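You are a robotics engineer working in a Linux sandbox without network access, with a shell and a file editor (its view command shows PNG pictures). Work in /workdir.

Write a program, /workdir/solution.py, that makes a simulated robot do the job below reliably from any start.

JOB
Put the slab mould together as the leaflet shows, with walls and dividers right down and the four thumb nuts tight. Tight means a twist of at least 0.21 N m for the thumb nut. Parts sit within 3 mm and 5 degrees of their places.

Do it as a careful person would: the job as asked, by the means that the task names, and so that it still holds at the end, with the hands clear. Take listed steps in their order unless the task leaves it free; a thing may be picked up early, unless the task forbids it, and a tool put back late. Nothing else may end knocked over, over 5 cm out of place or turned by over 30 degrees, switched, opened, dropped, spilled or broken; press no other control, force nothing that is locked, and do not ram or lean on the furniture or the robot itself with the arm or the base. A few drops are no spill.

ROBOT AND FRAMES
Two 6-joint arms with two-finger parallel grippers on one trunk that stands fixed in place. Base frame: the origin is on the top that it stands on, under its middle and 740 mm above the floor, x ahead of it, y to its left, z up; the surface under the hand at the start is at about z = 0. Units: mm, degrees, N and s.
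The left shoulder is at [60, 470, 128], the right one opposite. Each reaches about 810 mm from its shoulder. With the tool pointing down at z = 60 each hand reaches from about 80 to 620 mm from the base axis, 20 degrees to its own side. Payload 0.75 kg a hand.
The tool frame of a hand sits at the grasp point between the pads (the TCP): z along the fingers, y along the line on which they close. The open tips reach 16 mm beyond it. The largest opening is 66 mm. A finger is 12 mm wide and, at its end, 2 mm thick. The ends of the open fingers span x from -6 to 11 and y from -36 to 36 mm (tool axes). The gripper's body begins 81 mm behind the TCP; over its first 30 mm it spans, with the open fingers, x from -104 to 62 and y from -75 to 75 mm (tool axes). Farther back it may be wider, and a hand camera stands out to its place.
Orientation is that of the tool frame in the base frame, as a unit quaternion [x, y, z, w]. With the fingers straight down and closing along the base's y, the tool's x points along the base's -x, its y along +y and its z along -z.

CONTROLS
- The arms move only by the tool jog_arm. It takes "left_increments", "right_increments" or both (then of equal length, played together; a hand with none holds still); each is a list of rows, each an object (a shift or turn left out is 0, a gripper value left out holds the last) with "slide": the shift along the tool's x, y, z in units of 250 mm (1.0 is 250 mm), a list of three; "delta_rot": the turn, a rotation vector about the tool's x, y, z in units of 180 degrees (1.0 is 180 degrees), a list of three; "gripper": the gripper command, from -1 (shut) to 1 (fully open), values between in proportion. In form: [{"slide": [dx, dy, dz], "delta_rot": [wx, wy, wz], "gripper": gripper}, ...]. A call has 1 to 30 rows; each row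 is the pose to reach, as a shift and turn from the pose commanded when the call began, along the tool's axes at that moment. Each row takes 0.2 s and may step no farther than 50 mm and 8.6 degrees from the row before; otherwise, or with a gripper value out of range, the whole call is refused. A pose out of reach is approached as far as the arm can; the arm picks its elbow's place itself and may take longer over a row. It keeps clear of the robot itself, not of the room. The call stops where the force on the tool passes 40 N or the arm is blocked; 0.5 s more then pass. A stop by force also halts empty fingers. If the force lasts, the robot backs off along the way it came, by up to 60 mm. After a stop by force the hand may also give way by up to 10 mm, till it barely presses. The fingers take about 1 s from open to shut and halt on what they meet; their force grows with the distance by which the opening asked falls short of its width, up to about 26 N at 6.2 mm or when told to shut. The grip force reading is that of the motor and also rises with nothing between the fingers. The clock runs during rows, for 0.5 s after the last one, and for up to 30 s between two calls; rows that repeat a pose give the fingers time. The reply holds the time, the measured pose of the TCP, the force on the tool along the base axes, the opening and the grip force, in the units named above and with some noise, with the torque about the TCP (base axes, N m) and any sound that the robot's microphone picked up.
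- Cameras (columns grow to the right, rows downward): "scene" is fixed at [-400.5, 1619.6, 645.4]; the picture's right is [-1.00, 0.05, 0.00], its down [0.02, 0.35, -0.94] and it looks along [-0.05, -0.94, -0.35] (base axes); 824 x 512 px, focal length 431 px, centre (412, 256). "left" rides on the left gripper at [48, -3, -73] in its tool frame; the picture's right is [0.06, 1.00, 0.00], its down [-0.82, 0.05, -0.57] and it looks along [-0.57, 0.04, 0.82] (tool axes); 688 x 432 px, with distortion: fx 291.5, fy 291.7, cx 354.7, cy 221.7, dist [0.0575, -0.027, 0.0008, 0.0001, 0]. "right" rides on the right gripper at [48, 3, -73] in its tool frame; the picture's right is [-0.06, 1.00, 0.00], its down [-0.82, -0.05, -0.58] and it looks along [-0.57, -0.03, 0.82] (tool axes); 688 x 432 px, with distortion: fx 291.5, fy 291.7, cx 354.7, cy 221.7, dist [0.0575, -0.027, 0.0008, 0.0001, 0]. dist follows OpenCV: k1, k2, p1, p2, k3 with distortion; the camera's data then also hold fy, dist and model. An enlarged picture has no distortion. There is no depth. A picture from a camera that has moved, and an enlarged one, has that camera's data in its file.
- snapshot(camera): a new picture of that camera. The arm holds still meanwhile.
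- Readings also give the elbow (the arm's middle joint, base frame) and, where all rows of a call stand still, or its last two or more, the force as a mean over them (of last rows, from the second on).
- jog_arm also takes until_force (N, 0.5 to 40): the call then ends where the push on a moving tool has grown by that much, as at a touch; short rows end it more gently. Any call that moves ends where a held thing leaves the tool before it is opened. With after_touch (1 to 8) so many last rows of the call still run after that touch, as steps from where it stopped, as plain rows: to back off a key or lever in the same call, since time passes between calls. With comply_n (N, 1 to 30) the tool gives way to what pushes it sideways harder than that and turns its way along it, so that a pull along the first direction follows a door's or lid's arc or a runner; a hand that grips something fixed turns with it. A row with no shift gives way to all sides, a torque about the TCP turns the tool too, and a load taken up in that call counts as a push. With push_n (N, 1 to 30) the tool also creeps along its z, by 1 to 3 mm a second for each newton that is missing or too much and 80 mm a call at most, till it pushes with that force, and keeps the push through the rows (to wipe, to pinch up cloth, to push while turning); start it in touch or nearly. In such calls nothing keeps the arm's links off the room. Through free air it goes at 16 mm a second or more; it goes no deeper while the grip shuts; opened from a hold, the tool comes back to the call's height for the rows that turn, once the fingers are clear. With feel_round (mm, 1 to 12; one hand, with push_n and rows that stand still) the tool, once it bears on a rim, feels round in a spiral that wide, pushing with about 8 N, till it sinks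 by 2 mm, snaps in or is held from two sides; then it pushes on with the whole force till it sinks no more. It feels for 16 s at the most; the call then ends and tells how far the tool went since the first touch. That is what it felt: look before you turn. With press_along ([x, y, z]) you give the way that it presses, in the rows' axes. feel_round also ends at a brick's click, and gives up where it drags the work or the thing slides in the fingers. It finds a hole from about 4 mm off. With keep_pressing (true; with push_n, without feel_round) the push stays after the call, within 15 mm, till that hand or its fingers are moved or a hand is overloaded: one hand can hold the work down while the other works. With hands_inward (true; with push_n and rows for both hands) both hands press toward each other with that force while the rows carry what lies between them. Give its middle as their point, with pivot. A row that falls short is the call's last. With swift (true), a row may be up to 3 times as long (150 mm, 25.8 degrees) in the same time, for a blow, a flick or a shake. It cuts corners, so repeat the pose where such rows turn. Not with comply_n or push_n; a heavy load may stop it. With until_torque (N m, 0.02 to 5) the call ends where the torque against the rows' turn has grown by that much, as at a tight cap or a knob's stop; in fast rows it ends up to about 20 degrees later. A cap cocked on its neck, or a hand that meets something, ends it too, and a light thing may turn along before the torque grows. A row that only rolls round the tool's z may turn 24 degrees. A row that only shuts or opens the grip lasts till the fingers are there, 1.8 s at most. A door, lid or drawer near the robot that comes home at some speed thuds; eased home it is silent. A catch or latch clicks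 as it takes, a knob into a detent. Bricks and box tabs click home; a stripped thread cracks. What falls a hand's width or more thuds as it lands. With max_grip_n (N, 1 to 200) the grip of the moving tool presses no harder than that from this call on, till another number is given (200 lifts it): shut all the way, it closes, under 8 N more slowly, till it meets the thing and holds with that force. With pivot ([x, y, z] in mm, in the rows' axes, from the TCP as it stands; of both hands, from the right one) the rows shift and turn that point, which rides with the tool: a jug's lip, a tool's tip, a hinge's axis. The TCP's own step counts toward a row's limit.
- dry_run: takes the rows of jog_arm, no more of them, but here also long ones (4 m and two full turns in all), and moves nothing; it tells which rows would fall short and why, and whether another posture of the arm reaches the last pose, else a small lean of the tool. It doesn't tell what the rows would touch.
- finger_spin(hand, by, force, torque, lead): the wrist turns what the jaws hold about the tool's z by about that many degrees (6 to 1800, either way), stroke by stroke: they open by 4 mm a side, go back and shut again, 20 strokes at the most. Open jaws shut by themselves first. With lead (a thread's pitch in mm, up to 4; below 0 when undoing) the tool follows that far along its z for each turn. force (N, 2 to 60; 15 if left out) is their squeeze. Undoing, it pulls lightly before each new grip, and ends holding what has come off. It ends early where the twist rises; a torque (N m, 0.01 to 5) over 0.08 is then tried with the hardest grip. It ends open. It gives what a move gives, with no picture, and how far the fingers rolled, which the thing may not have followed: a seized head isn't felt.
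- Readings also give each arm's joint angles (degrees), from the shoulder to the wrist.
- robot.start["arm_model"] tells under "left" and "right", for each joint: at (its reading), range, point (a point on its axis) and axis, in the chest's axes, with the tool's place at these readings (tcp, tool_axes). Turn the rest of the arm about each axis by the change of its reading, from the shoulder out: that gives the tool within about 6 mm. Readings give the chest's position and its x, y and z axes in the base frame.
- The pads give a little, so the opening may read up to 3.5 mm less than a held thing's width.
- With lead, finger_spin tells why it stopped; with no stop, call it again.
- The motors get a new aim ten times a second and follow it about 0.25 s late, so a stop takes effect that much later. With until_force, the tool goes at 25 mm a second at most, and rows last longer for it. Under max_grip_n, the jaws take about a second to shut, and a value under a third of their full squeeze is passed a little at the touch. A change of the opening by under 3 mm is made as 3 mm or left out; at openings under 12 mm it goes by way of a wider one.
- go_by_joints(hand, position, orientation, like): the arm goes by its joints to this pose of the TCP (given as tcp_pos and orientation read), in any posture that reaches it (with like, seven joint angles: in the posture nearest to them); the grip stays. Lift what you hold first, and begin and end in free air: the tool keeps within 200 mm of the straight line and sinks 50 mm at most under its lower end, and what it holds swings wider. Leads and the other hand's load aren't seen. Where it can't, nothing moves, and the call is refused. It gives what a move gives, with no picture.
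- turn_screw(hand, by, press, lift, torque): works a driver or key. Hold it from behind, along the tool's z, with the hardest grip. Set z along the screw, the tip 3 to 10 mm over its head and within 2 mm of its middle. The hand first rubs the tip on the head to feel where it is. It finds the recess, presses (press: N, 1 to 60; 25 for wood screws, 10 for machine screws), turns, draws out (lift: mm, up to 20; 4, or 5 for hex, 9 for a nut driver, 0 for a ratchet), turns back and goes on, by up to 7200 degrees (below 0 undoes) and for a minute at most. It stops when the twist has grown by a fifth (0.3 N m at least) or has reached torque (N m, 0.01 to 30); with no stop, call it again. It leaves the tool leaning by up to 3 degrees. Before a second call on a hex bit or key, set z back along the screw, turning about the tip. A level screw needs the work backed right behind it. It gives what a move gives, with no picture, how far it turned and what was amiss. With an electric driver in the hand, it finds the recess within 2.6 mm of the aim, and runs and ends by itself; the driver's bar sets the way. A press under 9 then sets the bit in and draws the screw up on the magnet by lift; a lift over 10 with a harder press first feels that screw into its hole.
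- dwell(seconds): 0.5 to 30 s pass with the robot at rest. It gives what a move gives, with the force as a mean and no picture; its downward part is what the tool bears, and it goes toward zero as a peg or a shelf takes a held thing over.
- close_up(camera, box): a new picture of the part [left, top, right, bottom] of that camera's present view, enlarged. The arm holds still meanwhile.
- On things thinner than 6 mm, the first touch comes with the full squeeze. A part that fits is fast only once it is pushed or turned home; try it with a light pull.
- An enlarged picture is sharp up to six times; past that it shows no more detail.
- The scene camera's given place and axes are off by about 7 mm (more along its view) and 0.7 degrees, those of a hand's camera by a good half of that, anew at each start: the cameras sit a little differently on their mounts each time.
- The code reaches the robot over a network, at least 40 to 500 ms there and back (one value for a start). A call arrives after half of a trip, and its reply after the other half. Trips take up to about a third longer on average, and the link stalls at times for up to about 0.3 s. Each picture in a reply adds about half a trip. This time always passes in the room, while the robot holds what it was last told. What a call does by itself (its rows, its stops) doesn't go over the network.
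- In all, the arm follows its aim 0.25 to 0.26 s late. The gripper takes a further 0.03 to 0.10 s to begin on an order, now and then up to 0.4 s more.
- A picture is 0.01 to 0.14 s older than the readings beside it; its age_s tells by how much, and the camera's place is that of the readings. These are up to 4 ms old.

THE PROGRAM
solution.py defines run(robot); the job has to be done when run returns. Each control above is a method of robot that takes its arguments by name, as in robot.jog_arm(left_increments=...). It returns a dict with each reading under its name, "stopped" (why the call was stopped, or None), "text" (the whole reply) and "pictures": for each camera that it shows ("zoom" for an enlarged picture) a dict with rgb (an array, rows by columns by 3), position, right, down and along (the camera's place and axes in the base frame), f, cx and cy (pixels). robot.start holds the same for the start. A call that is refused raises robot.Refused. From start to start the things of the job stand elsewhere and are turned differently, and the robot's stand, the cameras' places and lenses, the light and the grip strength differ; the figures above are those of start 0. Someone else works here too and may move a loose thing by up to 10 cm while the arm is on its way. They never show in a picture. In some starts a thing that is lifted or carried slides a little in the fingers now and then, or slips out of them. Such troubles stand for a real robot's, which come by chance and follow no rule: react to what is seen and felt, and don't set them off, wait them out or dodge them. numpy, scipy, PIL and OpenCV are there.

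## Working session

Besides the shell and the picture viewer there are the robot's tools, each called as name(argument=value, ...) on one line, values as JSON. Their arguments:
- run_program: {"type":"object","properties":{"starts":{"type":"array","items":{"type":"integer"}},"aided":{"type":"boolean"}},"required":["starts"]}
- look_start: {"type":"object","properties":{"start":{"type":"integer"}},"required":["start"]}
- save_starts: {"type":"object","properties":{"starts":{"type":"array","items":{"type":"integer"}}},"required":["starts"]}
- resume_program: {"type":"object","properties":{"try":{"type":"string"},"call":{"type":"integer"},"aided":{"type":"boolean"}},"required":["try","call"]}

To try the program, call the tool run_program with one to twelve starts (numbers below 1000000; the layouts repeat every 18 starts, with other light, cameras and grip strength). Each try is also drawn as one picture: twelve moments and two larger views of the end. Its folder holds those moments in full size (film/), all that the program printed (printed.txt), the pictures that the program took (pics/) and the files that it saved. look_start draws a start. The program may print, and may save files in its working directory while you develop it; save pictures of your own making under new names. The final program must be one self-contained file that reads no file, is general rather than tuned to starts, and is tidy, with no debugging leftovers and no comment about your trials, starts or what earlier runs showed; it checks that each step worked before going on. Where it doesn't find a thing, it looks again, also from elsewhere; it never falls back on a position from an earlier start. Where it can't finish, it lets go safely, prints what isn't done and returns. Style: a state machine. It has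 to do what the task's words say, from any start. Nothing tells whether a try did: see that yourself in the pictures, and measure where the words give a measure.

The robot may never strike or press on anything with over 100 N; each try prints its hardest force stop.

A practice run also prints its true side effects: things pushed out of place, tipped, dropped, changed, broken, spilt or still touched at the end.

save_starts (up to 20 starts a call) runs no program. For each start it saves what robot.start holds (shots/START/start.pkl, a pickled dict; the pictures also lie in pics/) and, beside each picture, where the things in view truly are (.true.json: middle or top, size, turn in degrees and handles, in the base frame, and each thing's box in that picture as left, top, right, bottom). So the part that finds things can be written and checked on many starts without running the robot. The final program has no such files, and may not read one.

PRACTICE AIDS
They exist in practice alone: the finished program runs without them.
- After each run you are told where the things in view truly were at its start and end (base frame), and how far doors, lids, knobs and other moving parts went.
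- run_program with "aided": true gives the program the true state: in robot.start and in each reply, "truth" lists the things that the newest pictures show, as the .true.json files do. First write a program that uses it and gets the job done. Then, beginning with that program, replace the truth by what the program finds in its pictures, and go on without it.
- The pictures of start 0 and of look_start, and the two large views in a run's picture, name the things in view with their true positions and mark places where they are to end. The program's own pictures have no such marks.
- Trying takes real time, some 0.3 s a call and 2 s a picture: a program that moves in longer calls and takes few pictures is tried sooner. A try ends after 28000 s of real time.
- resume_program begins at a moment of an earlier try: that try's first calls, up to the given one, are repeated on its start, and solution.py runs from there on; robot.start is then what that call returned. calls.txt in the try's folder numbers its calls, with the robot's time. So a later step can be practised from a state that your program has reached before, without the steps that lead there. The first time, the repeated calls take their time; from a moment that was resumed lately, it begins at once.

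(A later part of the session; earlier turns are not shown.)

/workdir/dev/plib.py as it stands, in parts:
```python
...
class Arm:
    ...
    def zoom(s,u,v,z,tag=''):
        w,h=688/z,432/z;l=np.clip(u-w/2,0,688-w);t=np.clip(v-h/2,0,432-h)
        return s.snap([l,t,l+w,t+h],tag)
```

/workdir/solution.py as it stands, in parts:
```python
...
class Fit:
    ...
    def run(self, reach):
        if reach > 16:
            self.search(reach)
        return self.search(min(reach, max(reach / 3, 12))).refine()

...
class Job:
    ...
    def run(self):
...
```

View /workdir/runs/032_start404/film.png

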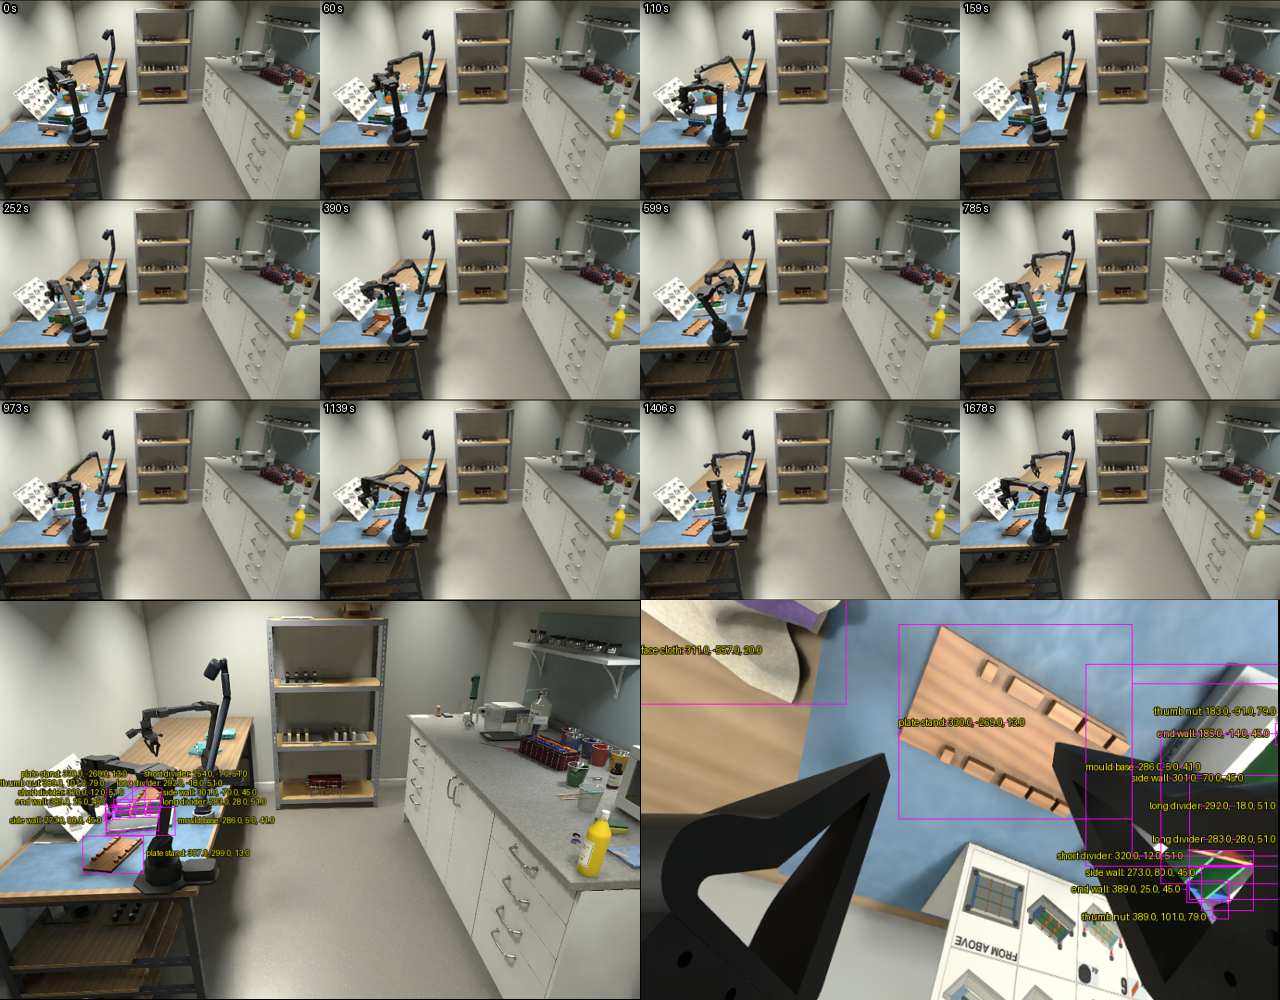

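```bash
cd /workdir; cat mont.py; ls runs/032_start404/pics | tail -6; python3 mont.py v/a.png 4 400 -r $(for s in 400 401 402 403 404 405 406 407 408 409 410 411; do ls runs/032_start$s/pics/*.png | sort -V | tail -1; done)
```

```text
import sys,cv2,numpy as np
# usage: mont.py out cols width [-r] files...
out,cols,w=sys.argv[1],int(sys.argv[2]),int(sys.argv[3]);fs=sys.argv[4:]
rot='-r' in fs; fs=[f for f in fs if f!='-r']
ims=[]
for f in fs:
    im=cv2.imread(f)
    if rot: im=im[::-1,::-1].copy()
    im=cv2.resize(im,(w,int(im.shape[0]*w/im.shape[1])),interpolation=cv2.INTER_AREA)
    p=f.split('/');cv2.putText(im,(p[-3][-8:]+'/' if len(p)>2 else '')+p[-1][:-4],(3,13),0,0.45,(0,255,255),1)
    ims.append(im)
h=max(i.shape[0] for i in ims)
rows=(len(ims)+cols-1)//cols
M=np.zeros((rows*h,cols*w,3),np.uint8)
for k,i in enumerate(ims): M[k//cols*h:k//cols*h+i.shape[0],k%cols*w:k%cols*w+w]=i
cv2.imwrite(out,M)
988_right.json
988_right.png
991_right.json
991_right.png
997_right.json
997_right.png
```

View /workdir/v/a.png

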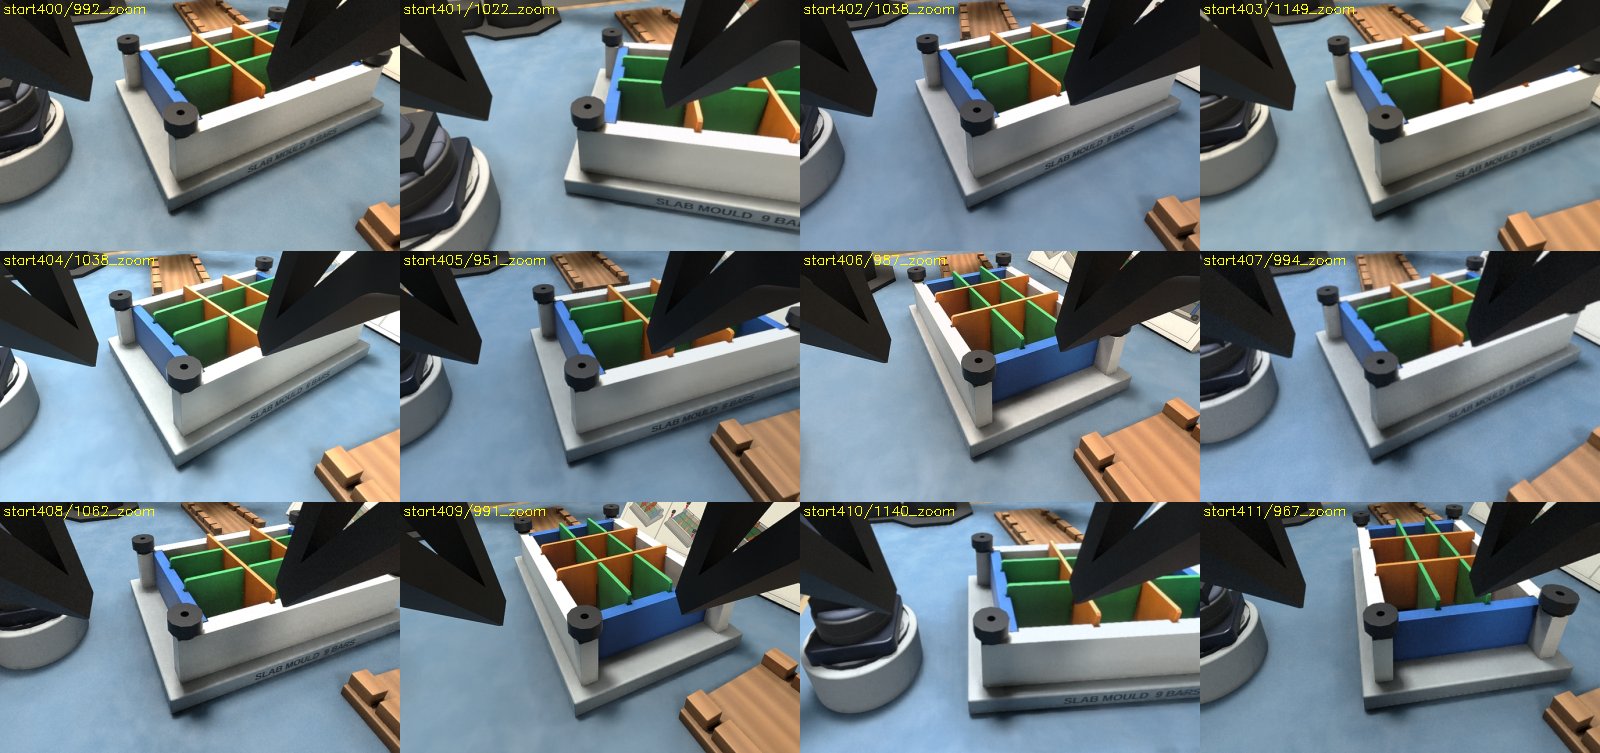

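```bash
cd /workdir; ls runs/032_start404/pics/*zoom.png | sort -V | tail -32 | xargs -n1 basename | tr '\n' ' '; echo; grep -n go_by runs/032_start404/calls.txt | tr '\n' ';'; echo; ls runs/032_start403/pics/*.png | sort -V | xargs -n1 basename | sed -n 20,200p | tr '\n' ' '
```

```text
523_zoom.png 536_zoom.png 632_zoom.png 636_zoom.png 638_zoom.png 666_zoom.png 669_zoom.png 671_zoom.png 674_zoom.png 676_zoom.png 679_zoom.png 681_zoom.png 687_zoom.png 788_zoom.png 792_zoom.png 794_zoom.png 809_zoom.png 812_zoom.png 814_zoom.png 818_zoom.png 900_zoom.png 904_zoom.png 906_zoom.png 908_zoom.png 910_zoom.png 914_zoom.png 916_zoom.png 931_zoom.png 934_zoom.png 937_zoom.png 941_zoom.png 1038_zoom.png 
576:576 938.6 s go_by_joints;727:727 1196.6 s go_by_joints;836:836 1405.6 s go_by_joints;971:971 1670.7 s go_by_joints;
064_zoom.png 068_zoom.png 070_zoom.png 085_zoom.png 087_zoom.png 089_zoom.png 093_zoom.png 095_zoom.png 098_right.png 101_right.png 109_zoom.png 113_zoom.png 115_zoom.png 130_zoom.png 132_zoom.png 134_zoom.png 138_zoom.png 140_zoom.png 142_left.png 146_left.png 154_zoom.png 157_zoom.png 160_zoom.png 163_zoom.png 166_zoom.png 170_zoom.png 172_zoom.png 184_zoom.png 186_zoom.png 188_zoom.png 192_zoom.png 195_zoom.png 198_right.png 201_right.png 209_zoom.png 212_zoom.png 214_zoom.png 228_zoom.png 230_zoom.png 232_zoom.png 236_zoom.png 238_zoom.png 240_left.png 242_left.png 251_zoom.png 254_zoom.png 256_zoom.png 260_zoom.png 262_zoom.png 264_zoom.png 267_zoom.png 269_zoom.png 271_right.png 273_right.png 282_zoom.png 286_zoom.png 288_zoom.png 295_zoom.png 298_zoom.png 302_zoom.png 305_zoom.png 307_zoom.png 317_zoom.png 319_zoom.png 322_zoom.png 325_zoom.png 327_zoom.png 329_left.png 331_left.png 339_zoom.png 342_zoom.png 344_zoom.png 347_zoom.png 349_zoom.png 354_zoom.png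 357_zoom.png 359_zoom.png 361_zoom.png 364_zoom.png 366_zoom.png 368_right.png 371_right.png 379_zoom.png 382_zoom.png 384_zoom.png 387_zoom.png 389_zoom.png 402_zoom.png 404_zoom.png 407_zoom.png 410_zoom.png 414_zoom.png 416_zoom.png 420_zoom.png 422_zoom.png 425_zoom.png 428_zoom.png 430_zoom.png 433_zoom.png 437_zoom.png 464_right.png 467_right.png 469_right.png 471_right.png 473_right.png 480_zoom.png 483_zoom.png 485_zoom.png 499_zoom.png 501_zoom.png 503_zoom.png 505_zoom.png 508_zoom.png 510_zoom.png 514_left.png 516_zoom.png 518_zoom.png 521_left.png 524_left.png 527_left.png 530_left.png 533_left.png 538_zoom.png 541_zoom.png 544_zoom.png 547_zoom.png 549_zoom.png 558_zoom.png 566_left.png 569_left.png 580_left.png 583_left.png 596_left.png 599_left.png 605_left.png 608_left.png 614_left.png 617_left.png 624_left.png 627_left.png 633_left.png 636_left.png 652_zoom.png 654_right.png 656_zoom.png 658_zoom.png 661_right.png 664_right.png 667_right.png 675_right.png 682_zoom.png 685_zoom.png 687_zoom.png 690_zoom.png 692_zoom.png 695_zoom.png 697_zoom.png 710_zoom.png 719_right.png 722_right.png 731_right.png 734_right.png 744_right.png 747_right.png 755_right.png 758_right.png 769_right.png 772_right.png 780_right.png 783_right.png 794_right.png 797_right.png 814_zoom.png 816_left.png 818_zoom.png 820_zoom.png 823_left.png 826_left.png 829_left.png 839_zoom.png 841_zoom.png 
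```

```bash
cd /workdir; P=runs/032_start403/pics; python3 mont.py v/a.png 4 400 -r runs/032_start404/pics/{632,788,900}_zoom.png $P/{371_right,379_zoom,404_zoom,410_zoom,416_zoom,422_zoom,428_zoom,433_zoom,437_zoom,464_right,467_right,473_right,510_zoom}.png; sed -n 330,440p runs/032_start403/calls.txt | awk '{printf "%s:%s:%s ",$1,$2,substr($4,1,3)}'
```

```text
330:527.9:jog 331:529.3:jog 332:531.7:jog 333:537.4:jog 334:541.6:jog 335:541.7:clo 336:543.3:jog 337:544.0:jog 338:544.1:clo 339:550.1:jog 340:550.1:clo 341:551.6:jog 342:552.4:jog 343:552.5:clo 344:558.5:jog 345:558.6:clo 346:560.5:jog 347:561.9:jog 348:563.3:jog 349:564.8:jog 350:566.1:jog 351:567.5:jog 352:568.9:jog 353:570.3:jog 354:571.7:jog 355:573.6:jog 356:574.6:jog 357:574.7:clo 358:576.5:jog 359:576.5:clo 360:577.8:jog 361:581.7:jog 362:581.8:clo 363:583.4:jog 364:587.4:jog 365:587.5:clo 366:589.6:jog 367:590.4:jog 368:590.4:clo 369:596.5:jog 370:596.6:clo 371:598.7:jog 372:600.5:jog 373:601.5:jog 374:601.5:clo 375:603.0:jog 376:603.1:clo 377:604.5:jog 378:608.5:jog 379:608.5:clo 380:610.1:jog 381:614.1:jog 382:614.1:clo 383:615.9:jog 384:616.0:clo 385:617.5:jog 386:621.4:jog 387:621.5:clo 388:624.0:jog 389:628.0:jog 390:628.0:clo 391:634.6:jog 392:636.5:jog 393:638.3:jog 394:644.4:jog 395:646.7:jog 396:648.1:jog 397:649.4:jog 398:650.8:jog 399:652.2:jog 400:653.6:jog 401:655.0:jog 402:656.3:jog 403:657.7:jog 404:659.1:jog 405:660.5:jog 406:662.5:jog 407:664.5:jog 408:668.5:jog 409:669.7:jog 410:673.7:jog 411:675.0:jog 412:679.0:jog 413:681.0:jog 414:682.5:jog 415:687.3:jog 416:687.3:sna 417:692.2:jog 418:692.3:sna 419:695.4:jog 420:695.4:sna 421:702.3:jog 422:702.4:sna 423:703.9:jog 424:703.9:sna 425:705.6:jog 426:707.4:jog 427:708.8:jog 428:711.1:jog 429:713.2:jog 430:717.4:jog 431:717.4:clo 432:719.0:jog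 433:719.8:jog 434:719.9:clo 435:725.8:jog 436:725.8:clo 437:727.7:jog 438:729.0:jog 439:730.4:jog 440:731.8:jog 
```

View /workdir/v/a.png

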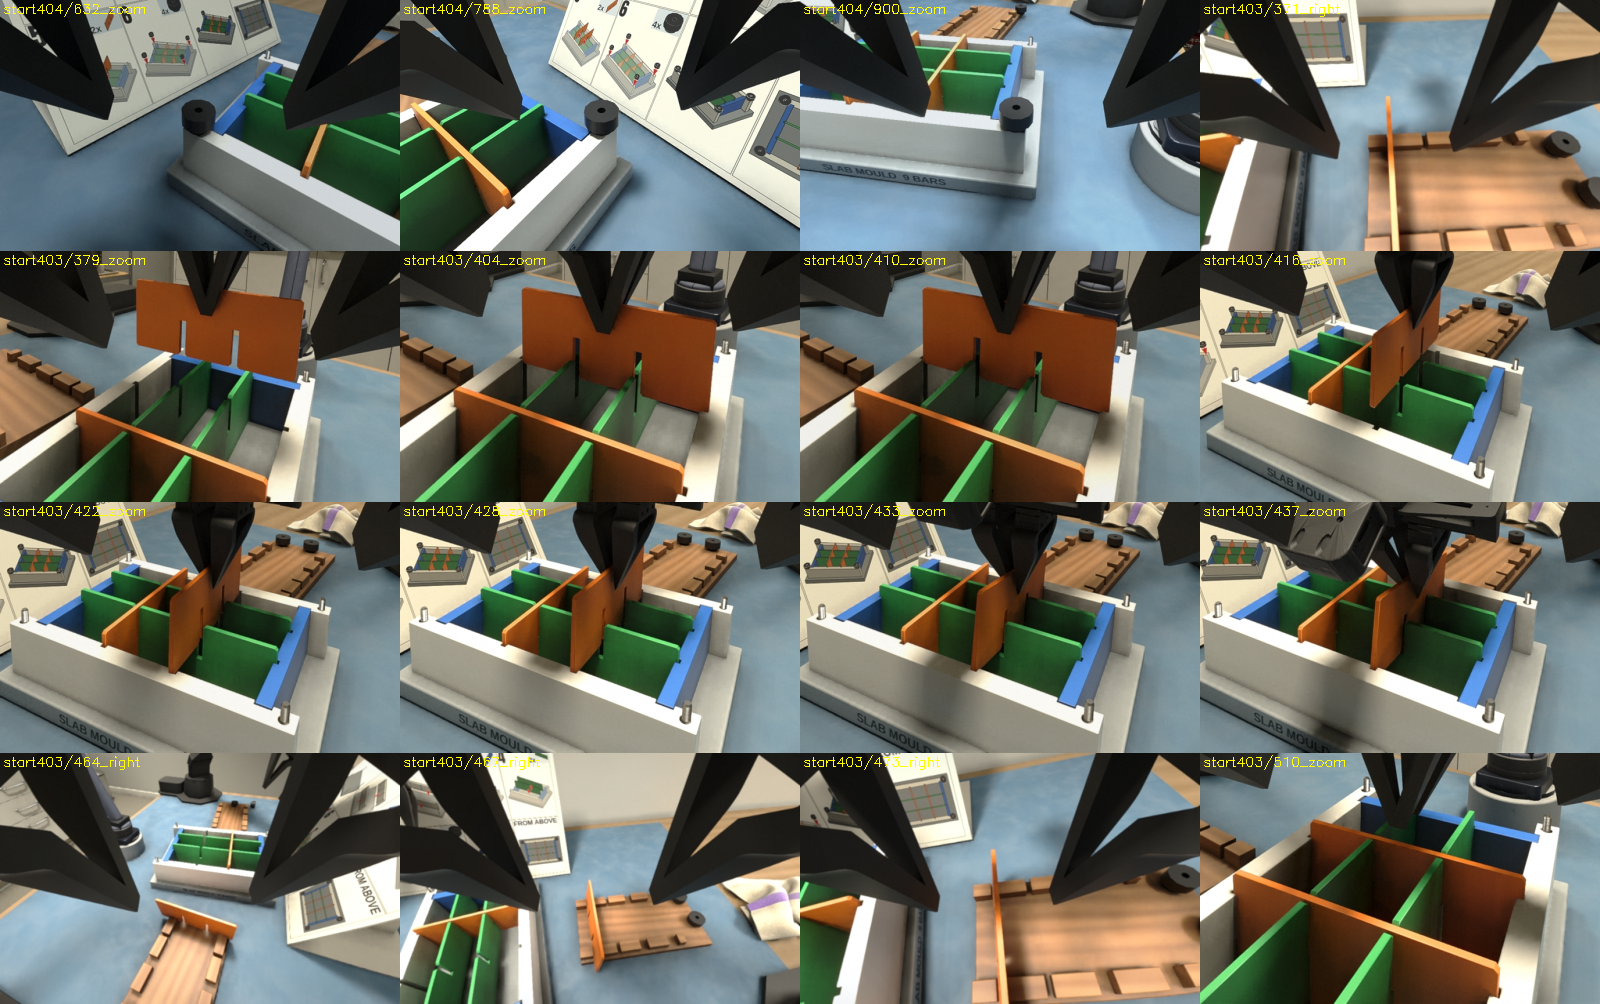

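run_program(starts=[412,413,414,415,416,417,418,419,420,421,422,423])

```text
start 412: the program ran to its end; ended at 2187 s after 1010 calls; force stops 0; side effects: none; picture: runs/033_start412/film.png
truly, at the start (base frame, mm): mould base middle [224.0, 17.0, 41.0], turned -177.0 degrees; side wall middle [269.0, 350.0, 37.0], turned -174.0 degrees; end wall middle [274.0, 299.0, 37.0], turned -174.0 degrees; long divider middle [279.0, 255.0, 43.0], turned -174.0 degrees; short divider middle [282.0, 215.0, 43.0], turned -174.0 degrees; side wall middle [278.0, -313.0, 37.0], turned -4.0 degrees; end wall middle [281.0, -262.0, 37.0], turned -4.0 degrees; long divider middle [284.0, -218.0, 43.0], turned -4.0 degrees; short divider middle [286.0, -178.0, 43.0], turned -4.0 degrees; thumb nut middle [296.0, 422.0, 21.0], turned -143.0 degrees; thumb nut middle [332.0, -353.0, 21.0], turned 171.0 degrees; slab mould leaflet middle [524.0, -66.0, 133.0], turned -91.0 degrees; plate stand middle [281.0, -269.0, 13.0], turned -94.0 degrees; plate stand middle [274.0, 306.0, 13.0], turned -84.0 degrees
truly, at the end (base frame, mm): mould base middle [248.0, 8.0, 41.0], turned -177.0 degrees; side wall middle [245.0, 84.0, 45.0], turned -177.0 degrees; end wall middle [352.0, 13.0, 45.0], turned 93.0 degrees; long divider middle [247.0, 31.0, 51.0], turned 3.0 degrees; short divider middle [281.0, 10.0, 51.0], turned -87.0 degrees; side wall middle [252.0, -68.0, 45.0], turned 3.0 degrees; end wall middle [145.0, 3.0, 45.0], turned -87.0 degrees; long divider middle [250.0, -15.0, 51.0], turned -177.0 degrees; short divider middle [216.0, 7.0, 51.0], turned 93.0 degrees; thumb nut middle [125.0, 77.0, 79.0], turned -136.0 degrees; thumb nut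 middle [133.0, -73.0, 79.0], turned 177.0 degrees; thumb nut middle [363.0, 89.0, 79.0], turned -42.0 degrees; thumb nut middle [371.0, -62.0, 79.0], turned -61.0 degrees; plate stand middle [274.0, 306.0, 13.0], turned -84.0 degrees; plate stand middle [280.0, -270.0, 13.0], turned -94.0 degrees; face cloth middle [261.0, -557.0, 20.0], its own corners [[280.0, -484.0, 5.0], [205.0, -546.0, 3.0], [239.0, -701.0, 3.0], [357.0, -496.0, 5.0]], 35% lying open
Setback in pick_nut: the nut is not where it was.
The mould is together and its four nuts are tight.

start 413: the program ran to its end; ended at 1660 s after 978 calls; force stops 0; side effects: none; picture: runs/033_start413/film.png
truly, at the start (base frame, mm): mould base middle [277.0, 62.0, 41.0], turned 157.0 degrees; side wall middle [300.0, 409.0, 37.0], turned 179.0 degrees; end wall middle [299.0, 358.0, 37.0], turned 179.0 degrees; long divider middle [298.0, 314.0, 43.0], turned 179.0 degrees; short divider middle [297.0, 274.0, 43.0], turned 179.0 degrees; side wall middle [330.0, -262.0, 37.0], turned 0.0 degrees; end wall middle [330.0, -211.0, 37.0], turned 0.0 degrees; long divider middle [330.0, -167.0, 43.0], turned 0.0 degrees; short divider middle [330.0, -127.0, 43.0], turned 0.0 degrees; thumb nut middle [293.0, -303.0, 21.0], turned -46.0 degrees; thumb nut middle [349.0, 493.0, 13.0], turned -13.0 degrees; thumb nut middle [402.0, -302.0, 11.0], turned 80.0 degrees; plate stand middle [299.0, 365.0, 13.0], turned -91.0 degrees; plate stand middle [330.0, -218.0, 13.0], turned -90.0 degrees; slab mould leaflet middle [574.0, 17.0, 133.0], turned -93.0 degrees
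truly, at the end (base frame, mm): mould base middle [268.0, 51.0, 41.0], turned 163.0 degrees; side wall middle [291.0, 123.0, 45.0], turned 163.0 degrees; end wall middle [368.0, 20.0, 45.0], turned 73.0 degrees; long divider middle [275.0, 73.0, 51.0], turned -17.0 degrees; short divider middle [300.0, 41.0, 51.0], turned 73.0 degrees; side wall middle [246.0, -22.0, 45.0], turned -17.0 degrees; end wall middle [169.0, 82.0, 45.0], turned -107.0 degrees; long divider middle [262.0, 28.0, 51.0], turned 163.0 degrees; short divider middle [237.0, 60.0, 51.0], turned 73.0 degrees; thumb nut middle [404.0, 88.0, 79.0], turned -19.0 degrees; thumb nut middle [360.0, -56.0, 79.0], turned 88.0 degrees; thumb nut middle [176.0, 158.0, 79.0], turned 105.0 degrees; thumb nut middle [132.0, 13.0, 79.0], turned -93.0 degrees; plate stand middle [299.0, 366.0, 13.0], turned -91.0 degrees; face cloth middle [311.0, -507.0, 20.0], its own corners [[331.0, -434.0, 5.0], [255.0, -496.0, 3.0], [289.0, -651.0, 3.0], [408.0, -446.0, 5.0]], 35% lying open; plate stand middle [329.0, -219.0, 13.0], turned -90.0 degrees
The mould is together and its four nuts are tight.

start 414: the program ran to its end; ended at 2129 s after 937 calls; force stops 0; side effects: none; picture: runs/033_start414/film.png
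truly, at the start (base frame, mm): mould base middle [304.0, 51.0, 41.0], turned 166.0 degrees; side wall middle [331.0, 419.0, 37.0], turned 174.0 degrees; end wall middle [326.0, 368.0, 37.0], turned 174.0 degrees; long divider middle [321.0, 324.0, 43.0], turned 174.0 degrees; short divider middle [317.0, 285.0, 43.0], turned 174.0 degrees; side wall middle [330.0, -262.0, 37.0], turned 0.0 degrees; end wall middle [330.0, -211.0, 37.0], turned 0.0 degrees; long divider middle [330.0, -167.0, 43.0], turned 0.0 degrees; short divider middle [330.0, -127.0, 43.0], turned 0.0 degrees; thumb nut middle [226.0, 464.0, 9.0], turned 49.0 degrees; thumb nut middle [296.0, -316.0, 21.0], turned 90.0 degrees; thumb nut middle [413.0, 456.0, 14.0], turned 82.0 degrees; thumb nut middle [360.0, -330.0, 21.0], turned -160.0 degrees; plate stand middle [330.0, -218.0, 13.0], turned -90.0 degrees; plate stand middle [326.0, 375.0, 13.0], turned -96.0 degrees; slab mould leaflet middle [594.0, 16.0, 133.0], turned -88.0 degrees
truly, at the end (base frame, mm): mould base middle [303.0, 50.0, 41.0], turned 167.0 degrees; side wall middle [320.0, 124.0, 45.0], turned 167.0 degrees; end wall middle [404.0, 27.0, 45.0], turned 77.0 degrees; long divider middle [308.0, 73.0, 51.0], turned -13.0 degrees; short divider middle [335.0, 43.0, 51.0], turned 77.0 degrees; side wall middle [286.0, -24.0, 45.0], turned -13.0 degrees; end wall middle [202.0, 74.0, 45.0], turned -103.0 degrees; long divider middle [298.0, 28.0, 51.0], turned 167.0 degrees; short divider middle [271.0, 59.0, 51.0], turned 77.0 degrees; thumb nut middle [436.0, 97.0, 79.0], turned -89.0 degrees; thumb nut middle [402.0, -50.0, 79.0], turned -109.0 degrees; thumb nut middle [204.0, 151.0, 79.0], turned -119.0 degrees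; thumb nut middle [170.0, 4.0, 79.0], turned 25.0 degrees; plate stand middle [326.0, 375.0, 13.0], turned -96.0 degrees; plate stand middle [330.0, -218.0, 13.0], turned -90.0 degrees; face cloth middle [311.0, -507.0, 20.0], its own corners [[331.0, -434.0, 5.0], [255.0, -496.0, 3.0], [289.0, -651.0, 3.0], [408.0, -446.0, 5.0]], 35% lying open
Setback in pick_plate: a part slipped out of the fingers.
The mould is together and its four nuts are tight.

start 415: the program ran to its end; ended at 1807 s after 992 calls; force stops 0; side effects: none; picture: runs/033_start415/film.png
truly, at the start (base frame, mm): mould base middle [291.0, 17.0, 41.0], turned -28.0 degrees; side wall middle [330.0, 352.0, 37.0], turned -180.0 degrees; end wall middle [330.0, 301.0, 37.0], turned -180.0 degrees; long divider middle [330.0, 257.0, 43.0], turned -180.0 degrees; short divider middle [330.0, 217.0, 43.0], turned -180.0 degrees; side wall middle [331.0, -319.0, 37.0], turned -4.0 degrees; end wall middle [335.0, -268.0, 37.0], turned -4.0 degrees; long divider middle [338.0, -224.0, 43.0], turned -4.0 degrees; short divider middle [341.0, -184.0, 43.0], turned -4.0 degrees; thumb nut middle [272.0, 399.0, 21.0], turned 146.0 degrees; thumb nut middle [283.0, -385.0, 21.0], turned 12.0 degrees; thumb nut middle [364.0, 406.0, 21.0], turned 90.0 degrees; thumb nut middle [361.0, -375.0, 21.0], turned 86.0 degrees; plate stand middle [330.0, 308.0, 13.0], turned -90.0 degrees; plate stand middle [334.0, -275.0, 13.0], turned -94.0 degrees; slab mould leaflet middle [592.0, 57.0, 133.0], turned -90.0 degrees
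truly, at the end (base frame, mm): mould base middle [303.0, 42.0, 41.0], turned -16.0 degrees; side wall middle [324.0, 115.0, 45.0], turned 164.0 degrees; end wall middle [204.0, 71.0, 45.0], turned -106.0 degrees; long divider middle [310.0, 64.0, 51.0], turned -16.0 degrees; short divider middle [335.0, 33.0, 51.0], turned 74.0 degrees; side wall middle [283.0, -32.0, 45.0], turned -16.0 degrees; end wall middle [403.0, 14.0, 45.0], turned 74.0 degrees; long divider middle [297.0, 20.0, 51.0], turned 164.0 degrees; short divider middle [272.0, 52.0, 51.0], turned 74.0 degrees; thumb nut middle [438.0, 82.0, 79.0], turned -106.0 degrees; thumb nut middle [168.0, 2.0, 79.0], turned -160.0 degrees; thumb nut middle [209.0, 147.0, 79.0], turned 162.0 degrees; thumb nut middle [397.0, -63.0, 79.0], turned -92.0 degrees; plate stand middle [330.0, 308.0, 13.0], turned -90.0 degrees; plate stand middle [334.0, -275.0, 13.0], turned -94.0 degrees; face cloth middle [311.0, -557.0, 20.0], its own corners [[331.0, -484.0, 5.0], [255.0, -546.0, 3.0], [289.0, -701.0, 3.0], [408.0, -496.0, 5.0]], 35% lying open
Setback in insert_plate: a pose is out of the right arm's reach.
Setback in carry: a pose is out of the right arm's reach.
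Setback in carry: a pose is out of the right arm's reach.
The mould is together and its four nuts are tight.

start 416: the program ran to its end; ended at 1803 s after 930 calls; force stops 0; side effects: none; picture: runs/033_start416/film.png
truly, at the start (base frame, mm): mould base middle [248.0, -26.0, 41.0], turned -173.0 degrees; side wall middle [278.0, 330.0, 37.0], turned 169.0 degrees; end wall middle [269.0, 280.0, 37.0], turned 169.0 degrees; long divider middle [261.0, 237.0, 43.0], turned 169.0 degrees; short divider middle [253.0, 198.0, 43.0], turned 169.0 degrees; side wall middle [283.0, -325.0, 37.0], turned 0.0 degrees; end wall middle [283.0, -274.0, 37.0], turned 0.0 degrees; long divider middle [283.0, -230.0, 43.0], turned 0.0 degrees; short divider middle [283.0, -190.0, 43.0], turned 0.0 degrees; thumb nut middle [246.0, 405.0, 21.0], turned 45.0 degrees; thumb nut middle [322.0, 377.0, 21.0], turned 79.0 degrees; thumb nut middle [330.0, -378.0, 21.0], turned 67.0 degrees; plate stand middle [283.0, -281.0, 13.0], turned -90.0 degrees; plate stand middle [270.0, 287.0, 13.0], turned -101.0 degrees; slab mould leaflet middle [542.0, -32.0, 133.0], turned -89.0 degrees; face cloth middle [261.0, -557.0, 20.0], its own corners [[280.0, -484.0, 5.0], [205.0, -546.0, 3.0], [239.0, -701.0, 3.0], [357.0, -496.0, 5.0]], 35% lying open
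truly, at the end (base frame, mm): mould base middle [246.0, -21.0, 41.0], turned -173.0 degrees; side wall middle [237.0, 54.0, 45.0], turned -173.0 degrees; end wall middle [143.0, -34.0, 45.0], turned -83.0 degrees; long divider middle [244.0, 2.0, 51.0], turned 7.0 degrees; short divider middle [214.0, -26.0, 51.0], turned -83.0 degrees; side wall middle [255.0, -97.0, 45.0], turned 7.0 degrees; end wall middle [349.0, -8.0, 45.0], turned 97.0 degrees; long divider middle [249.0, -44.0, 51.0], turned -173.0 degrees; short divider middle [279.0, -18.0, 51.0], turned 97.0 degrees; thumb nut middle [355.0, 68.0, 79.0], turned 142.0 degrees; thumb nut middle [136.0, -110.0, 79.0], turned -69.0 degrees; thumb nut middle [119.0, 40.0, 79.0], turned 151.0 degrees; thumb nut middle [373.0, -82.0, 79.0], turned -135.0 degrees; plate stand middle [283.0, -285.0, 13.0], turned -90.0 degrees; plate stand middle [270.0, 288.0, 13.0], turned -101.0 degrees; face cloth middle [261.0, -557.0, 20.0], its own corners [[280.0, -484.0, 5.0], [205.0, -546.0, 3.0], [239.0, -701.0, 3.0], [357.0, -496.0, 5.0]], 35% lying open
Setback in pick_plate: a part slipped out of the fingers.
The mould is together and its four nuts are tight.

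start 417: the program ran to its end; ended at 1780 s after 988 calls; force stops 0; side effects: none; picture: runs/033_start417/film.png
truly, at the start (base frame, mm): mould base middle [220.0, 65.0, 41.0], turned -85.0 degrees; side wall middle [280.0, 391.0, 37.0], turned -178.0 degrees; end wall middle [281.0, 340.0, 37.0], turned -178.0 degrees; long divider middle [283.0, 296.0, 43.0], turned -178.0 degrees; short divider middle [284.0, 256.0, 43.0], turned -178.0 degrees; side wall middle [276.0, -266.0, 37.0], turned 3.0 degrees; end wall middle [273.0, -215.0, 37.0], turned 3.0 degrees; long divider middle [271.0, -171.0, 43.0], turned 3.0 degrees; short divider middle [269.0, -131.0, 43.0], turned 3.0 degrees; thumb nut middle [199.0, 466.0, 14.0], turned -110.0 degrees; thumb nut middle [282.0, 448.0, 21.0], turned -151.0 degrees; plate stand middle [281.0, 347.0, 13.0], turned -88.0 degrees; face cloth middle [261.0, -507.0, 20.0], its own corners [[280.0, -434.0, 5.0], [205.0, -496.0, 3.0], [239.0, -651.0, 3.0], [357.0, -446.0, 5.0]], 35% lying open; slab mould leaflet middle [520.0, 136.0, 133.0], turned -95.0 degrees; plate stand middle [274.0, -222.0, 13.0], turned -87.0 degrees
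truly, at the end (base frame, mm): mould base middle [216.0, 67.0, 41.0], turned -86.0 degrees; side wall middle [292.0, 73.0, 45.0], turned 94.0 degrees; end wall middle [210.0, 170.0, 45.0], turned -176.0 degrees; long divider middle [240.0, 69.0, 51.0], turned -86.0 degrees; short divider middle [215.0, 100.0, 51.0], turned -176.0 degrees; side wall middle [141.0, 62.0, 45.0], turned -86.0 degrees; end wall middle [224.0, -36.0, 45.0], turned 4.0 degrees; long divider middle [194.0, 66.0, 51.0], turned 94.0 degrees; short divider middle [220.0, 35.0, 51.0], turned -176.0 degrees; thumb nut middle [132.0, 180.0, 79.0], turned 168.0 degrees; thumb nut middle [150.0, -57.0, 79.0], turned -6.0 degrees; thumb nut middle [283.0, 191.0, 79.0], turned -65.0 degrees; thumb nut middle [300.0, -46.0, 79.0], turned -97.0 degrees; plate stand middle [281.0, 348.0, 13.0], turned -88.0 degrees; plate stand middle [273.0, -229.0, 13.0], turned -87.0 degrees; face cloth middle [261.0, -507.0, 20.0], its own corners [[280.0, -434.0, 5.0], [205.0, -496.0, 3.0], [239.0, -651.0, 3.0], [357.0, -446.0, 5.0]], 35% lying open
Setback in turn_nut: the left arm was stopped on its way.
The mould is together and its four nuts are tight.

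start 418: the program ran to its end; ended at 1793 s after 976 calls; force stops 0; side effects: none; picture: runs/033_start418/film.png
truly, at the start (base frame, mm): mould base middle [288.0, 29.0, 41.0], turned -165.0 degrees; side wall middle [336.0, 351.0, 37.0], turned 177.0 degrees; end wall middle [333.0, 300.0, 37.0], turned 177.0 degrees; long divider middle [331.0, 256.0, 43.0], turned 177.0 degrees; short divider middle [329.0, 216.0, 43.0], turned 177.0 degrees; side wall middle [330.0, -312.0, 37.0], turned 0.0 degrees; end wall middle [330.0, -261.0, 37.0], turned 0.0 degrees; long divider middle [330.0, -217.0, 43.0], turned 0.0 degrees; short divider middle [330.0, -177.0, 43.0], turned 0.0 degrees; thumb nut middle [315.0, 439.0, 14.0], turned 164.0 degrees; thumb nut middle [296.0, -366.0, 21.0], turned 90.0 degrees; thumb nut middle [372.0, 403.0, 21.0], turned 87.0 degrees; thumb nut middle [369.0, -382.0, 21.0], turned -172.0 degrees; plate stand middle [330.0, -268.0, 13.0], turned -90.0 degrees; plate stand middle [334.0, 307.0, 13.0], turned -93.0 degrees; slab mould leaflet middle [589.0, 32.0, 133.0], turned -89.0 degrees
truly, at the end (base frame, mm): mould base middle [261.0, 18.0, 41.0], turned -171.0 degrees; side wall middle [249.0, 93.0, 45.0], turned -171.0 degrees; end wall middle [364.0, 35.0, 45.0], turned 100.0 degrees; long divider middle [257.0, 41.0, 51.0], turned 10.0 degrees; short divider middle [293.0, 24.0, 51.0], turned -81.0 degrees; side wall middle [274.0, -57.0, 45.0], turned 9.0 degrees; end wall middle [159.0, 1.0, 45.0], turned -80.0 degrees; long divider middle [265.0, -5.0, 51.0], turned -170.0 degrees; short divider middle [229.0, 13.0, 51.0], turned 99.0 degrees; thumb nut middle [366.0, 112.0, 79.0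], turned -71.0 degrees; thumb nut middle [156.0, -76.0, 79.0], turned -84.0 degrees; thumb nut middle [131.0, 73.0, 79.0], turned 161.0 degrees; thumb nut middle [390.0, -37.0, 79.0], turned -15.0 degrees; plate stand middle [334.0, 307.0, 13.0], turned -93.0 degrees; plate stand middle [330.0, -269.0, 13.0], turned -90.0 degrees; face cloth middle [311.0, -557.0, 20.0], its own corners [[331.0, -484.0, 5.0], [255.0, -546.0, 3.0], [289.0, -701.0, 3.0], [408.0, -496.0, 5.0]], 35% lying open
Setback in pick_nut: the nut is not where it was.
The mould is together and its four nuts are tight.

start 419: the program ran to its end; ended at 1740 s after 965 calls; force stops 0; side effects: none; picture: runs/033_start419/film.png
truly, at the start (base frame, mm): mould base middle [295.0, 24.0, 41.0], turned 149.0 degrees; side wall middle [348.0, 358.0, 37.0], turned 177.0 degrees; end wall middle [345.0, 307.0, 37.0], turned 177.0 degrees; long divider middle [343.0, 263.0, 43.0], turned 177.0 degrees; short divider middle [341.0, 223.0, 43.0], turned 177.0 degrees; side wall middle [330.0, -309.0, 37.0], turned -3.0 degrees; end wall middle [332.0, -258.0, 37.0], turned -3.0 degrees; long divider middle [334.0, -214.0, 43.0], turned -3.0 degrees; short divider middle [336.0, -174.0, 43.0], turned -3.0 degrees; thumb nut middle [331.0, 446.0, 14.0], turned -4.0 degrees; thumb nut middle [317.0, -363.0, 21.0], turned 158.0 degrees; thumb nut middle [385.0, 410.0, 21.0], turned 87.0 degrees; plate stand middle [332.0, -265.0, 13.0], turned -93.0 degrees; plate stand middle [346.0, 314.0, 13.0], turned -93.0 degrees; slab mould leaflet middle [577.0, 102.0, 133.0], turned -90.0 degrees
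truly, at the end (base frame, mm): mould base middle [275.0, 33.0, 41.0], turned 155.0 degrees; side wall middle [309.0, 102.0, 45.0], turned 155.0 degrees; end wall middle [183.0, 78.0, 45.0], turned -115.0 degrees; long divider middle [286.0, 54.0, 51.0], turned -25.0 degrees; short divider middle [246.0, 47.0, 51.0], turned -116.0 degrees; side wall middle [243.0, -35.0, 45.0], turned -25.0 degrees; end wall middle [370.0, -11.0, 45.0], turned 65.0 degrees; long divider middle [266.0, 12.0, 51.0], turned 155.0 degrees; short divider middle [306.0, 19.0, 51.0], turned 64.0 degrees; thumb nut middle [200.0, 153.0, 79.0], turned 58.0 degrees; thumb nut middle [136.0, 16.0, 79.0], turned -67.0 degrees; thumb nut middle [415.0, 50.0, 79.0], turned -173.0 degrees; thumb nut middle [350.0, -86.0, 79.0], turned -2.0 degrees; plate stand middle [345.0, 315.0, 13.0], turned -93.0 degrees; plate stand middle [333.0, -265.0, 13.0], turned -93.0 degrees; face cloth middle [311.0, -557.0, 20.0], its own corners [[331.0, -484.0, 5.0], [255.0, -546.0, 3.0], [289.0, -701.0, 3.0], [408.0, -496.0, 5.0]], 35% lying open
The mould is together and its four nuts are tight.

start 420: the program ran to its end; ended at 1688 s after 928 calls; force stops 0; side effects: none; picture: runs/033_start420/film.png
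truly, at the start (base frame, mm): mould base middle [275.0, 30.0, 41.0], turned -166.0 degrees; side wall middle [336.0, 358.0, 37.0], turned 165.0 degrees; end wall middle [323.0, 309.0, 37.0], turned 165.0 degrees; long divider middle [312.0, 266.0, 43.0], turned 165.0 degrees; short divider middle [302.0, 227.0, 43.0], turned 165.0 degrees; side wall middle [328.0, -318.0, 37.0], turned -6.0 degrees; end wall middle [334.0, -268.0, 37.0], turned -6.0 degrees; long divider middle [339.0, -224.0, 43.0], turned -6.0 degrees; short divider middle [343.0, -184.0, 43.0], turned -6.0 degrees; thumb nut middle [317.0, 419.0, 21.0], turned 75.0 degrees; thumb nut middle [374.0, 438.0, 14.0], turned 164.0 degrees; thumb nut middle [356.0, -376.0, 21.0], turned 84.0 degrees; plate stand middle [325.0, 315.0, 13.0], turned -105.0 degrees; plate stand middle [333.0, -274.0, 13.0], turned -96.0 degrees; slab mould leaflet middle [587.0, 3.0, 133.0], turned -88.0 degrees
truly, at the end (base frame, mm): mould base middle [275.0, 10.0, 41.0], turned -173.0 degrees; side wall middle [266.0, 85.0, 45.0], turned -173.0 degrees; end wall middle [379.0, 23.0, 45.0], turned 97.0 degrees; long divider middle [274.0, 33.0, 51.0], turned 7.0 degrees; short divider middle [309.0, 15.0, 51.0], turned -83.0 degrees; side wall middle [286.0, -65.0, 45.0], turned 7.0 degrees; end wall middle [173.0, -3.0, 45.0], turned -83.0 degrees; long divider middle [280.0, -13.0, 51.0], turned -173.0 degrees; short divider middle [244.0, 6.0, 51.0], turned 97.0 degrees; thumb nut middle [148.0, 69.0, 79.0], turned 156.0 degrees; thumb nut middle [167.0, -80.0, 79.0], turned 14.0 degrees; thumb nut middle [384.0, 100.0, 79.0], turned -55.0 degrees; thumb nut middle [403.0, -50.0, 79.0], turned -100.0 degrees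; plate stand middle [325.0, 315.0, 13.0], turned -105.0 degrees; plate stand middle [333.0, -276.0, 13.0], turned -96.0 degrees; face cloth middle [311.0, -557.0, 20.0], its own corners [[331.0, -484.0, 5.0], [255.0, -546.0, 3.0], [289.0, -701.0, 3.0], [408.0, -496.0, 5.0]], 35% lying open
The mould is together and its four nuts are tight.

start 421: the program ran to its end; ended at 1587 s after 922 calls; force stops 0; side effects: none; picture: runs/033_start421/film.png
truly, at the start (base frame, mm): mould base middle [250.0, 19.0, 41.0], turned 16.0 degrees; side wall middle [245.0, 337.0, 37.0], turned -173.0 degrees; end wall middle [251.0, 286.0, 37.0], turned -173.0 degrees; long divider middle [256.0, 243.0, 43.0], turned -173.0 degrees; short divider middle [261.0, 203.0, 43.0], turned -173.0 degrees; side wall middle [280.0, -312.0, 37.0], turned 0.0 degrees; end wall middle [280.0, -261.0, 37.0], turned 0.0 degrees; long divider middle [280.0, -217.0, 43.0], turned 0.0 degrees; short divider middle [280.0, -177.0, 43.0], turned 0.0 degrees; thumb nut middle [244.0, 375.0, 21.0], turned -156.0 degrees; thumb nut middle [262.0, -371.0, 21.0], turned 66.0 degrees; thumb nut middle [312.0, 408.0, 14.0], turned -82.0 degrees; thumb nut middle [314.0, -366.0, 21.0], turned 90.0 degrees; plate stand middle [280.0, -268.0, 13.0], turned -90.0 degrees; slab mould leaflet middle [531.0, 68.0, 133.0], turned -89.0 degrees; plate stand middle [250.0, 293.0, 13.0], turned -83.0 degrees
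truly, at the end (base frame, mm): mould base middle [259.0, 10.0, 41.0], turned 11.0 degrees; side wall middle [245.0, 85.0, 45.0], turned -169.0 degrees; end wall middle [362.0, 30.0, 45.0], turned 102.0 degrees; long divider middle [256.0, 32.0, 51.0], turned 11.0 degrees; short divider middle [293.0, 16.0, 51.0], turned -78.0 degrees; side wall middle [275.0, -65.0, 45.0], turned 11.0 degrees; end wall middle [158.0, -10.0, 45.0], turned -79.0 degrees; long divider middle [265.0, -13.0, 51.0], turned -169.0 degrees; short divider middle [228.0, 3.0, 51.0], turned 101.0 degrees; thumb nut middle [361.0, 108.0, 79.0], turned -39.0 degrees; thumb nut middle [158.0, -88.0, 79.0], turned -108.0 degrees; thumb nut middle [128.0, 60.0, 79.0], turned 74.0 degrees; thumb nut middle [391.0, -40.0, 79.0], turned -137.0 degrees; plate stand middle [250.0, 294.0, 13.0], turned -83.0 degrees; plate stand middle [280.0, -268.0, 13.0], turned -90.0 degrees; face cloth middle [261.0, -557.0, 20.0], its own corners [[280.0, -484.0, 5.0], [205.0, -546.0, 3.0], [239.0, -701.0, 3.0], [357.0, -496.0, 5.0]], 35% lying open
The mould is together and its four nuts are tight.

start 422: the program ran to its end; ended at 1556 s after 917 calls; force stops 0; side effects: none; picture: runs/033_start422/film.png
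truly, at the start (base frame, mm): mould base middle [276.0, 23.0, 41.0], turned -163.0 degrees; side wall middle [317.0, 344.0, 37.0], turned 167.0 degrees; end wall middle [306.0, 294.0, 37.0], turned 167.0 degrees; long divider middle [296.0, 251.0, 43.0], turned 167.0 degrees; short divider middle [288.0, 212.0, 43.0], turned 167.0 degrees; side wall middle [330.0, -312.0, 37.0], turned 0.0 degrees; end wall middle [330.0, -261.0, 37.0], turned 0.0 degrees; long divider middle [330.0, -217.0, 43.0], turned 0.0 degrees; short divider middle [330.0, -177.0, 43.0], turned 0.0 degrees; thumb nut middle [272.0, 415.0, 21.0], turned 78.0 degrees; thumb nut middle [271.0, -358.0, 21.0], turned -145.0 degrees; thumb nut middle [372.0, 378.0, 21.0], turned -45.0 degrees; thumb nut middle [383.0, -373.0, 21.0], turned 92.0 degrees; plate stand middle [307.0, 301.0, 13.0], turned -103.0 degrees; plate stand middle [330.0, -268.0, 13.0], turned -90.0 degrees; slab mould leaflet middle [595.0, -28.0, 133.0], turned -90.0 degrees
truly, at the end (base frame, mm): mould base middle [286.0, 8.0, 41.0], turned -170.0 degrees; side wall middle [273.0, 83.0, 45.0], turned -170.0 degrees; end wall middle [389.0, 26.0, 45.0], turned 100.0 degrees; long divider middle [283.0, 31.0, 51.0], turned 10.0 degrees; short divider middle [319.0, 14.0, 51.0], turned -80.0 degrees; side wall middle [300.0, -67.0, 45.0], turned 10.0 degrees; end wall middle [185.0, -10.0, 45.0], turned -80.0 degrees; long divider middle [291.0, -15.0, 51.0], turned -170.0 degrees; short divider middle [254.0, 3.0, 51.0], turned 100.0 degrees; thumb nut middle [390.0, 104.0, 79.0], turned -176.0 degrees; thumb nut middle [182.0, -87.0, 79.0], turned 38.0 degrees; thumb nut middle [156.0, 61.0, 79.0], turned 62.0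 degrees; plate stand middle [307.0, 301.0, 13.0], turned -103.0 degrees; plate stand middle [330.0, -268.0, 13.0], turned -90.0 degrees; face cloth middle [311.0, -557.0, 20.0], its own corners [[330.0, -484.0, 5.0], [255.0, -546.0, 3.0], [289.0, -701.0, 3.0], [407.0, -496.0, 5.0]], 35% lying open
The mould is together and its four nuts are tight.

start 423: the program ran to its end; ended at 1782 s after 893 calls; force stops 0; side effects: none; picture: runs/033_start423/film.png
truly, at the start (base frame, mm): mould base middle [292.0, -19.0, 41.0], turned -1.0 degrees; side wall middle [320.0, 353.0, 37.0], turned 178.0 degrees; end wall middle [318.0, 302.0, 37.0], turned 178.0 degrees; long divider middle [316.0, 258.0, 43.0], turned 178.0 degrees; short divider middle [315.0, 218.0, 43.0], turned 178.0 degrees; side wall middle [325.0, -299.0, 37.0], turned -4.0 degrees; end wall middle [328.0, -248.0, 37.0], turned -4.0 degrees; long divider middle [331.0, -205.0, 43.0], turned -4.0 degrees; short divider middle [334.0, -165.0, 43.0], turned -4.0 degrees; thumb nut middle [279.0, 397.0, 21.0], turned -33.0 degrees; thumb nut middle [287.0, -351.0, 21.0], turned 86.0 degrees; thumb nut middle [439.0, 434.0, 9.0], turned 168.0 degrees; thumb nut middle [364.0, -348.0, 21.0], turned -2.0 degrees; plate stand middle [328.0, -255.0, 13.0], turned -94.0 degrees; plate stand middle [318.0, 309.0, 13.0], turned -92.0 degrees; slab mould leaflet middle [588.0, -7.0, 133.0], turned -90.0 degrees
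truly, at the end (base frame, mm): mould base middle [290.0, -19.0, 41.0], turned -1.0 degrees; side wall middle [291.0, 57.0, 45.0], turned 179.0 degrees; end wall middle [187.0, -18.0, 45.0], turned -91.0 degrees; long divider middle [290.0, 4.0, 51.0], turned 0.0 degrees; short divider middle [257.0, -19.0, 51.0], turned -91.0 degrees; side wall middle [289.0, -95.0, 45.0], turned -1.0 degrees; end wall middle [394.0, -19.0, 45.0], turned 89.0 degrees; long divider middle [290.0, -42.0, 51.0], turned 180.0 degrees; short divider middle [323.0, -19.0, 51.0], turned 89.0 degrees; thumb nut middle [170.0, -93.0, 79.0], turned -85.0 degrees; thumb nut middle [172.0, 58.0, 79.0], turned -164.0 degrees; thumb nut middle [408.0, -96.0, 79.0], turned 153.0 degrees; plate stand middle [318.0, 308.0, 13.0], turned -92.0 degrees; plate stand middle [327.0, -259.0, 13.0], turned -94.0 degrees; face cloth middle [311.0, -557.0, 20.0], its own corners [[331.0, -484.0, 5.0], [255.0, -546.0, 3.0], [289.0, -701.0, 3.0], [408.0, -496.0, 5.0]], 35% lying open
The mould is together and its four nuts are tight.
```

```bash
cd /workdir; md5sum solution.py
python3 - <<'E'
import glob,os,re,subprocess
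def insp(s):
    d=f'runs/033_start{s}';calls=[l.split() for l in open(d+'/calls.txt')]
    zs=sorted(glob.glob(d+'/pics/*zoom.png'),key=lambda f:int(os.path.basename(f).split('_')[0]))
    cu=[int(c[0]) for c in calls if c[-1]=='close_up'];assert len(cu)==len(zs)
    out=[]
    for i,(n,f) in enumerate(zip(cu,zs)):
        if i and n-cu[i-1]>45 and any(c[-1]=='go_by_joints' for c in calls[n-6:n]): out.append(f)
    return out
fs=insp(422)+insp(423)+[insp(s)[-1] for s in range(412,422)]
print(len(fs));subprocess.run(['python3','mont.py','v/a.png','6','280','-r',*fs])
E
```

```text
babb315c2148ec68555d34814eaf666a  solution.py
18
```

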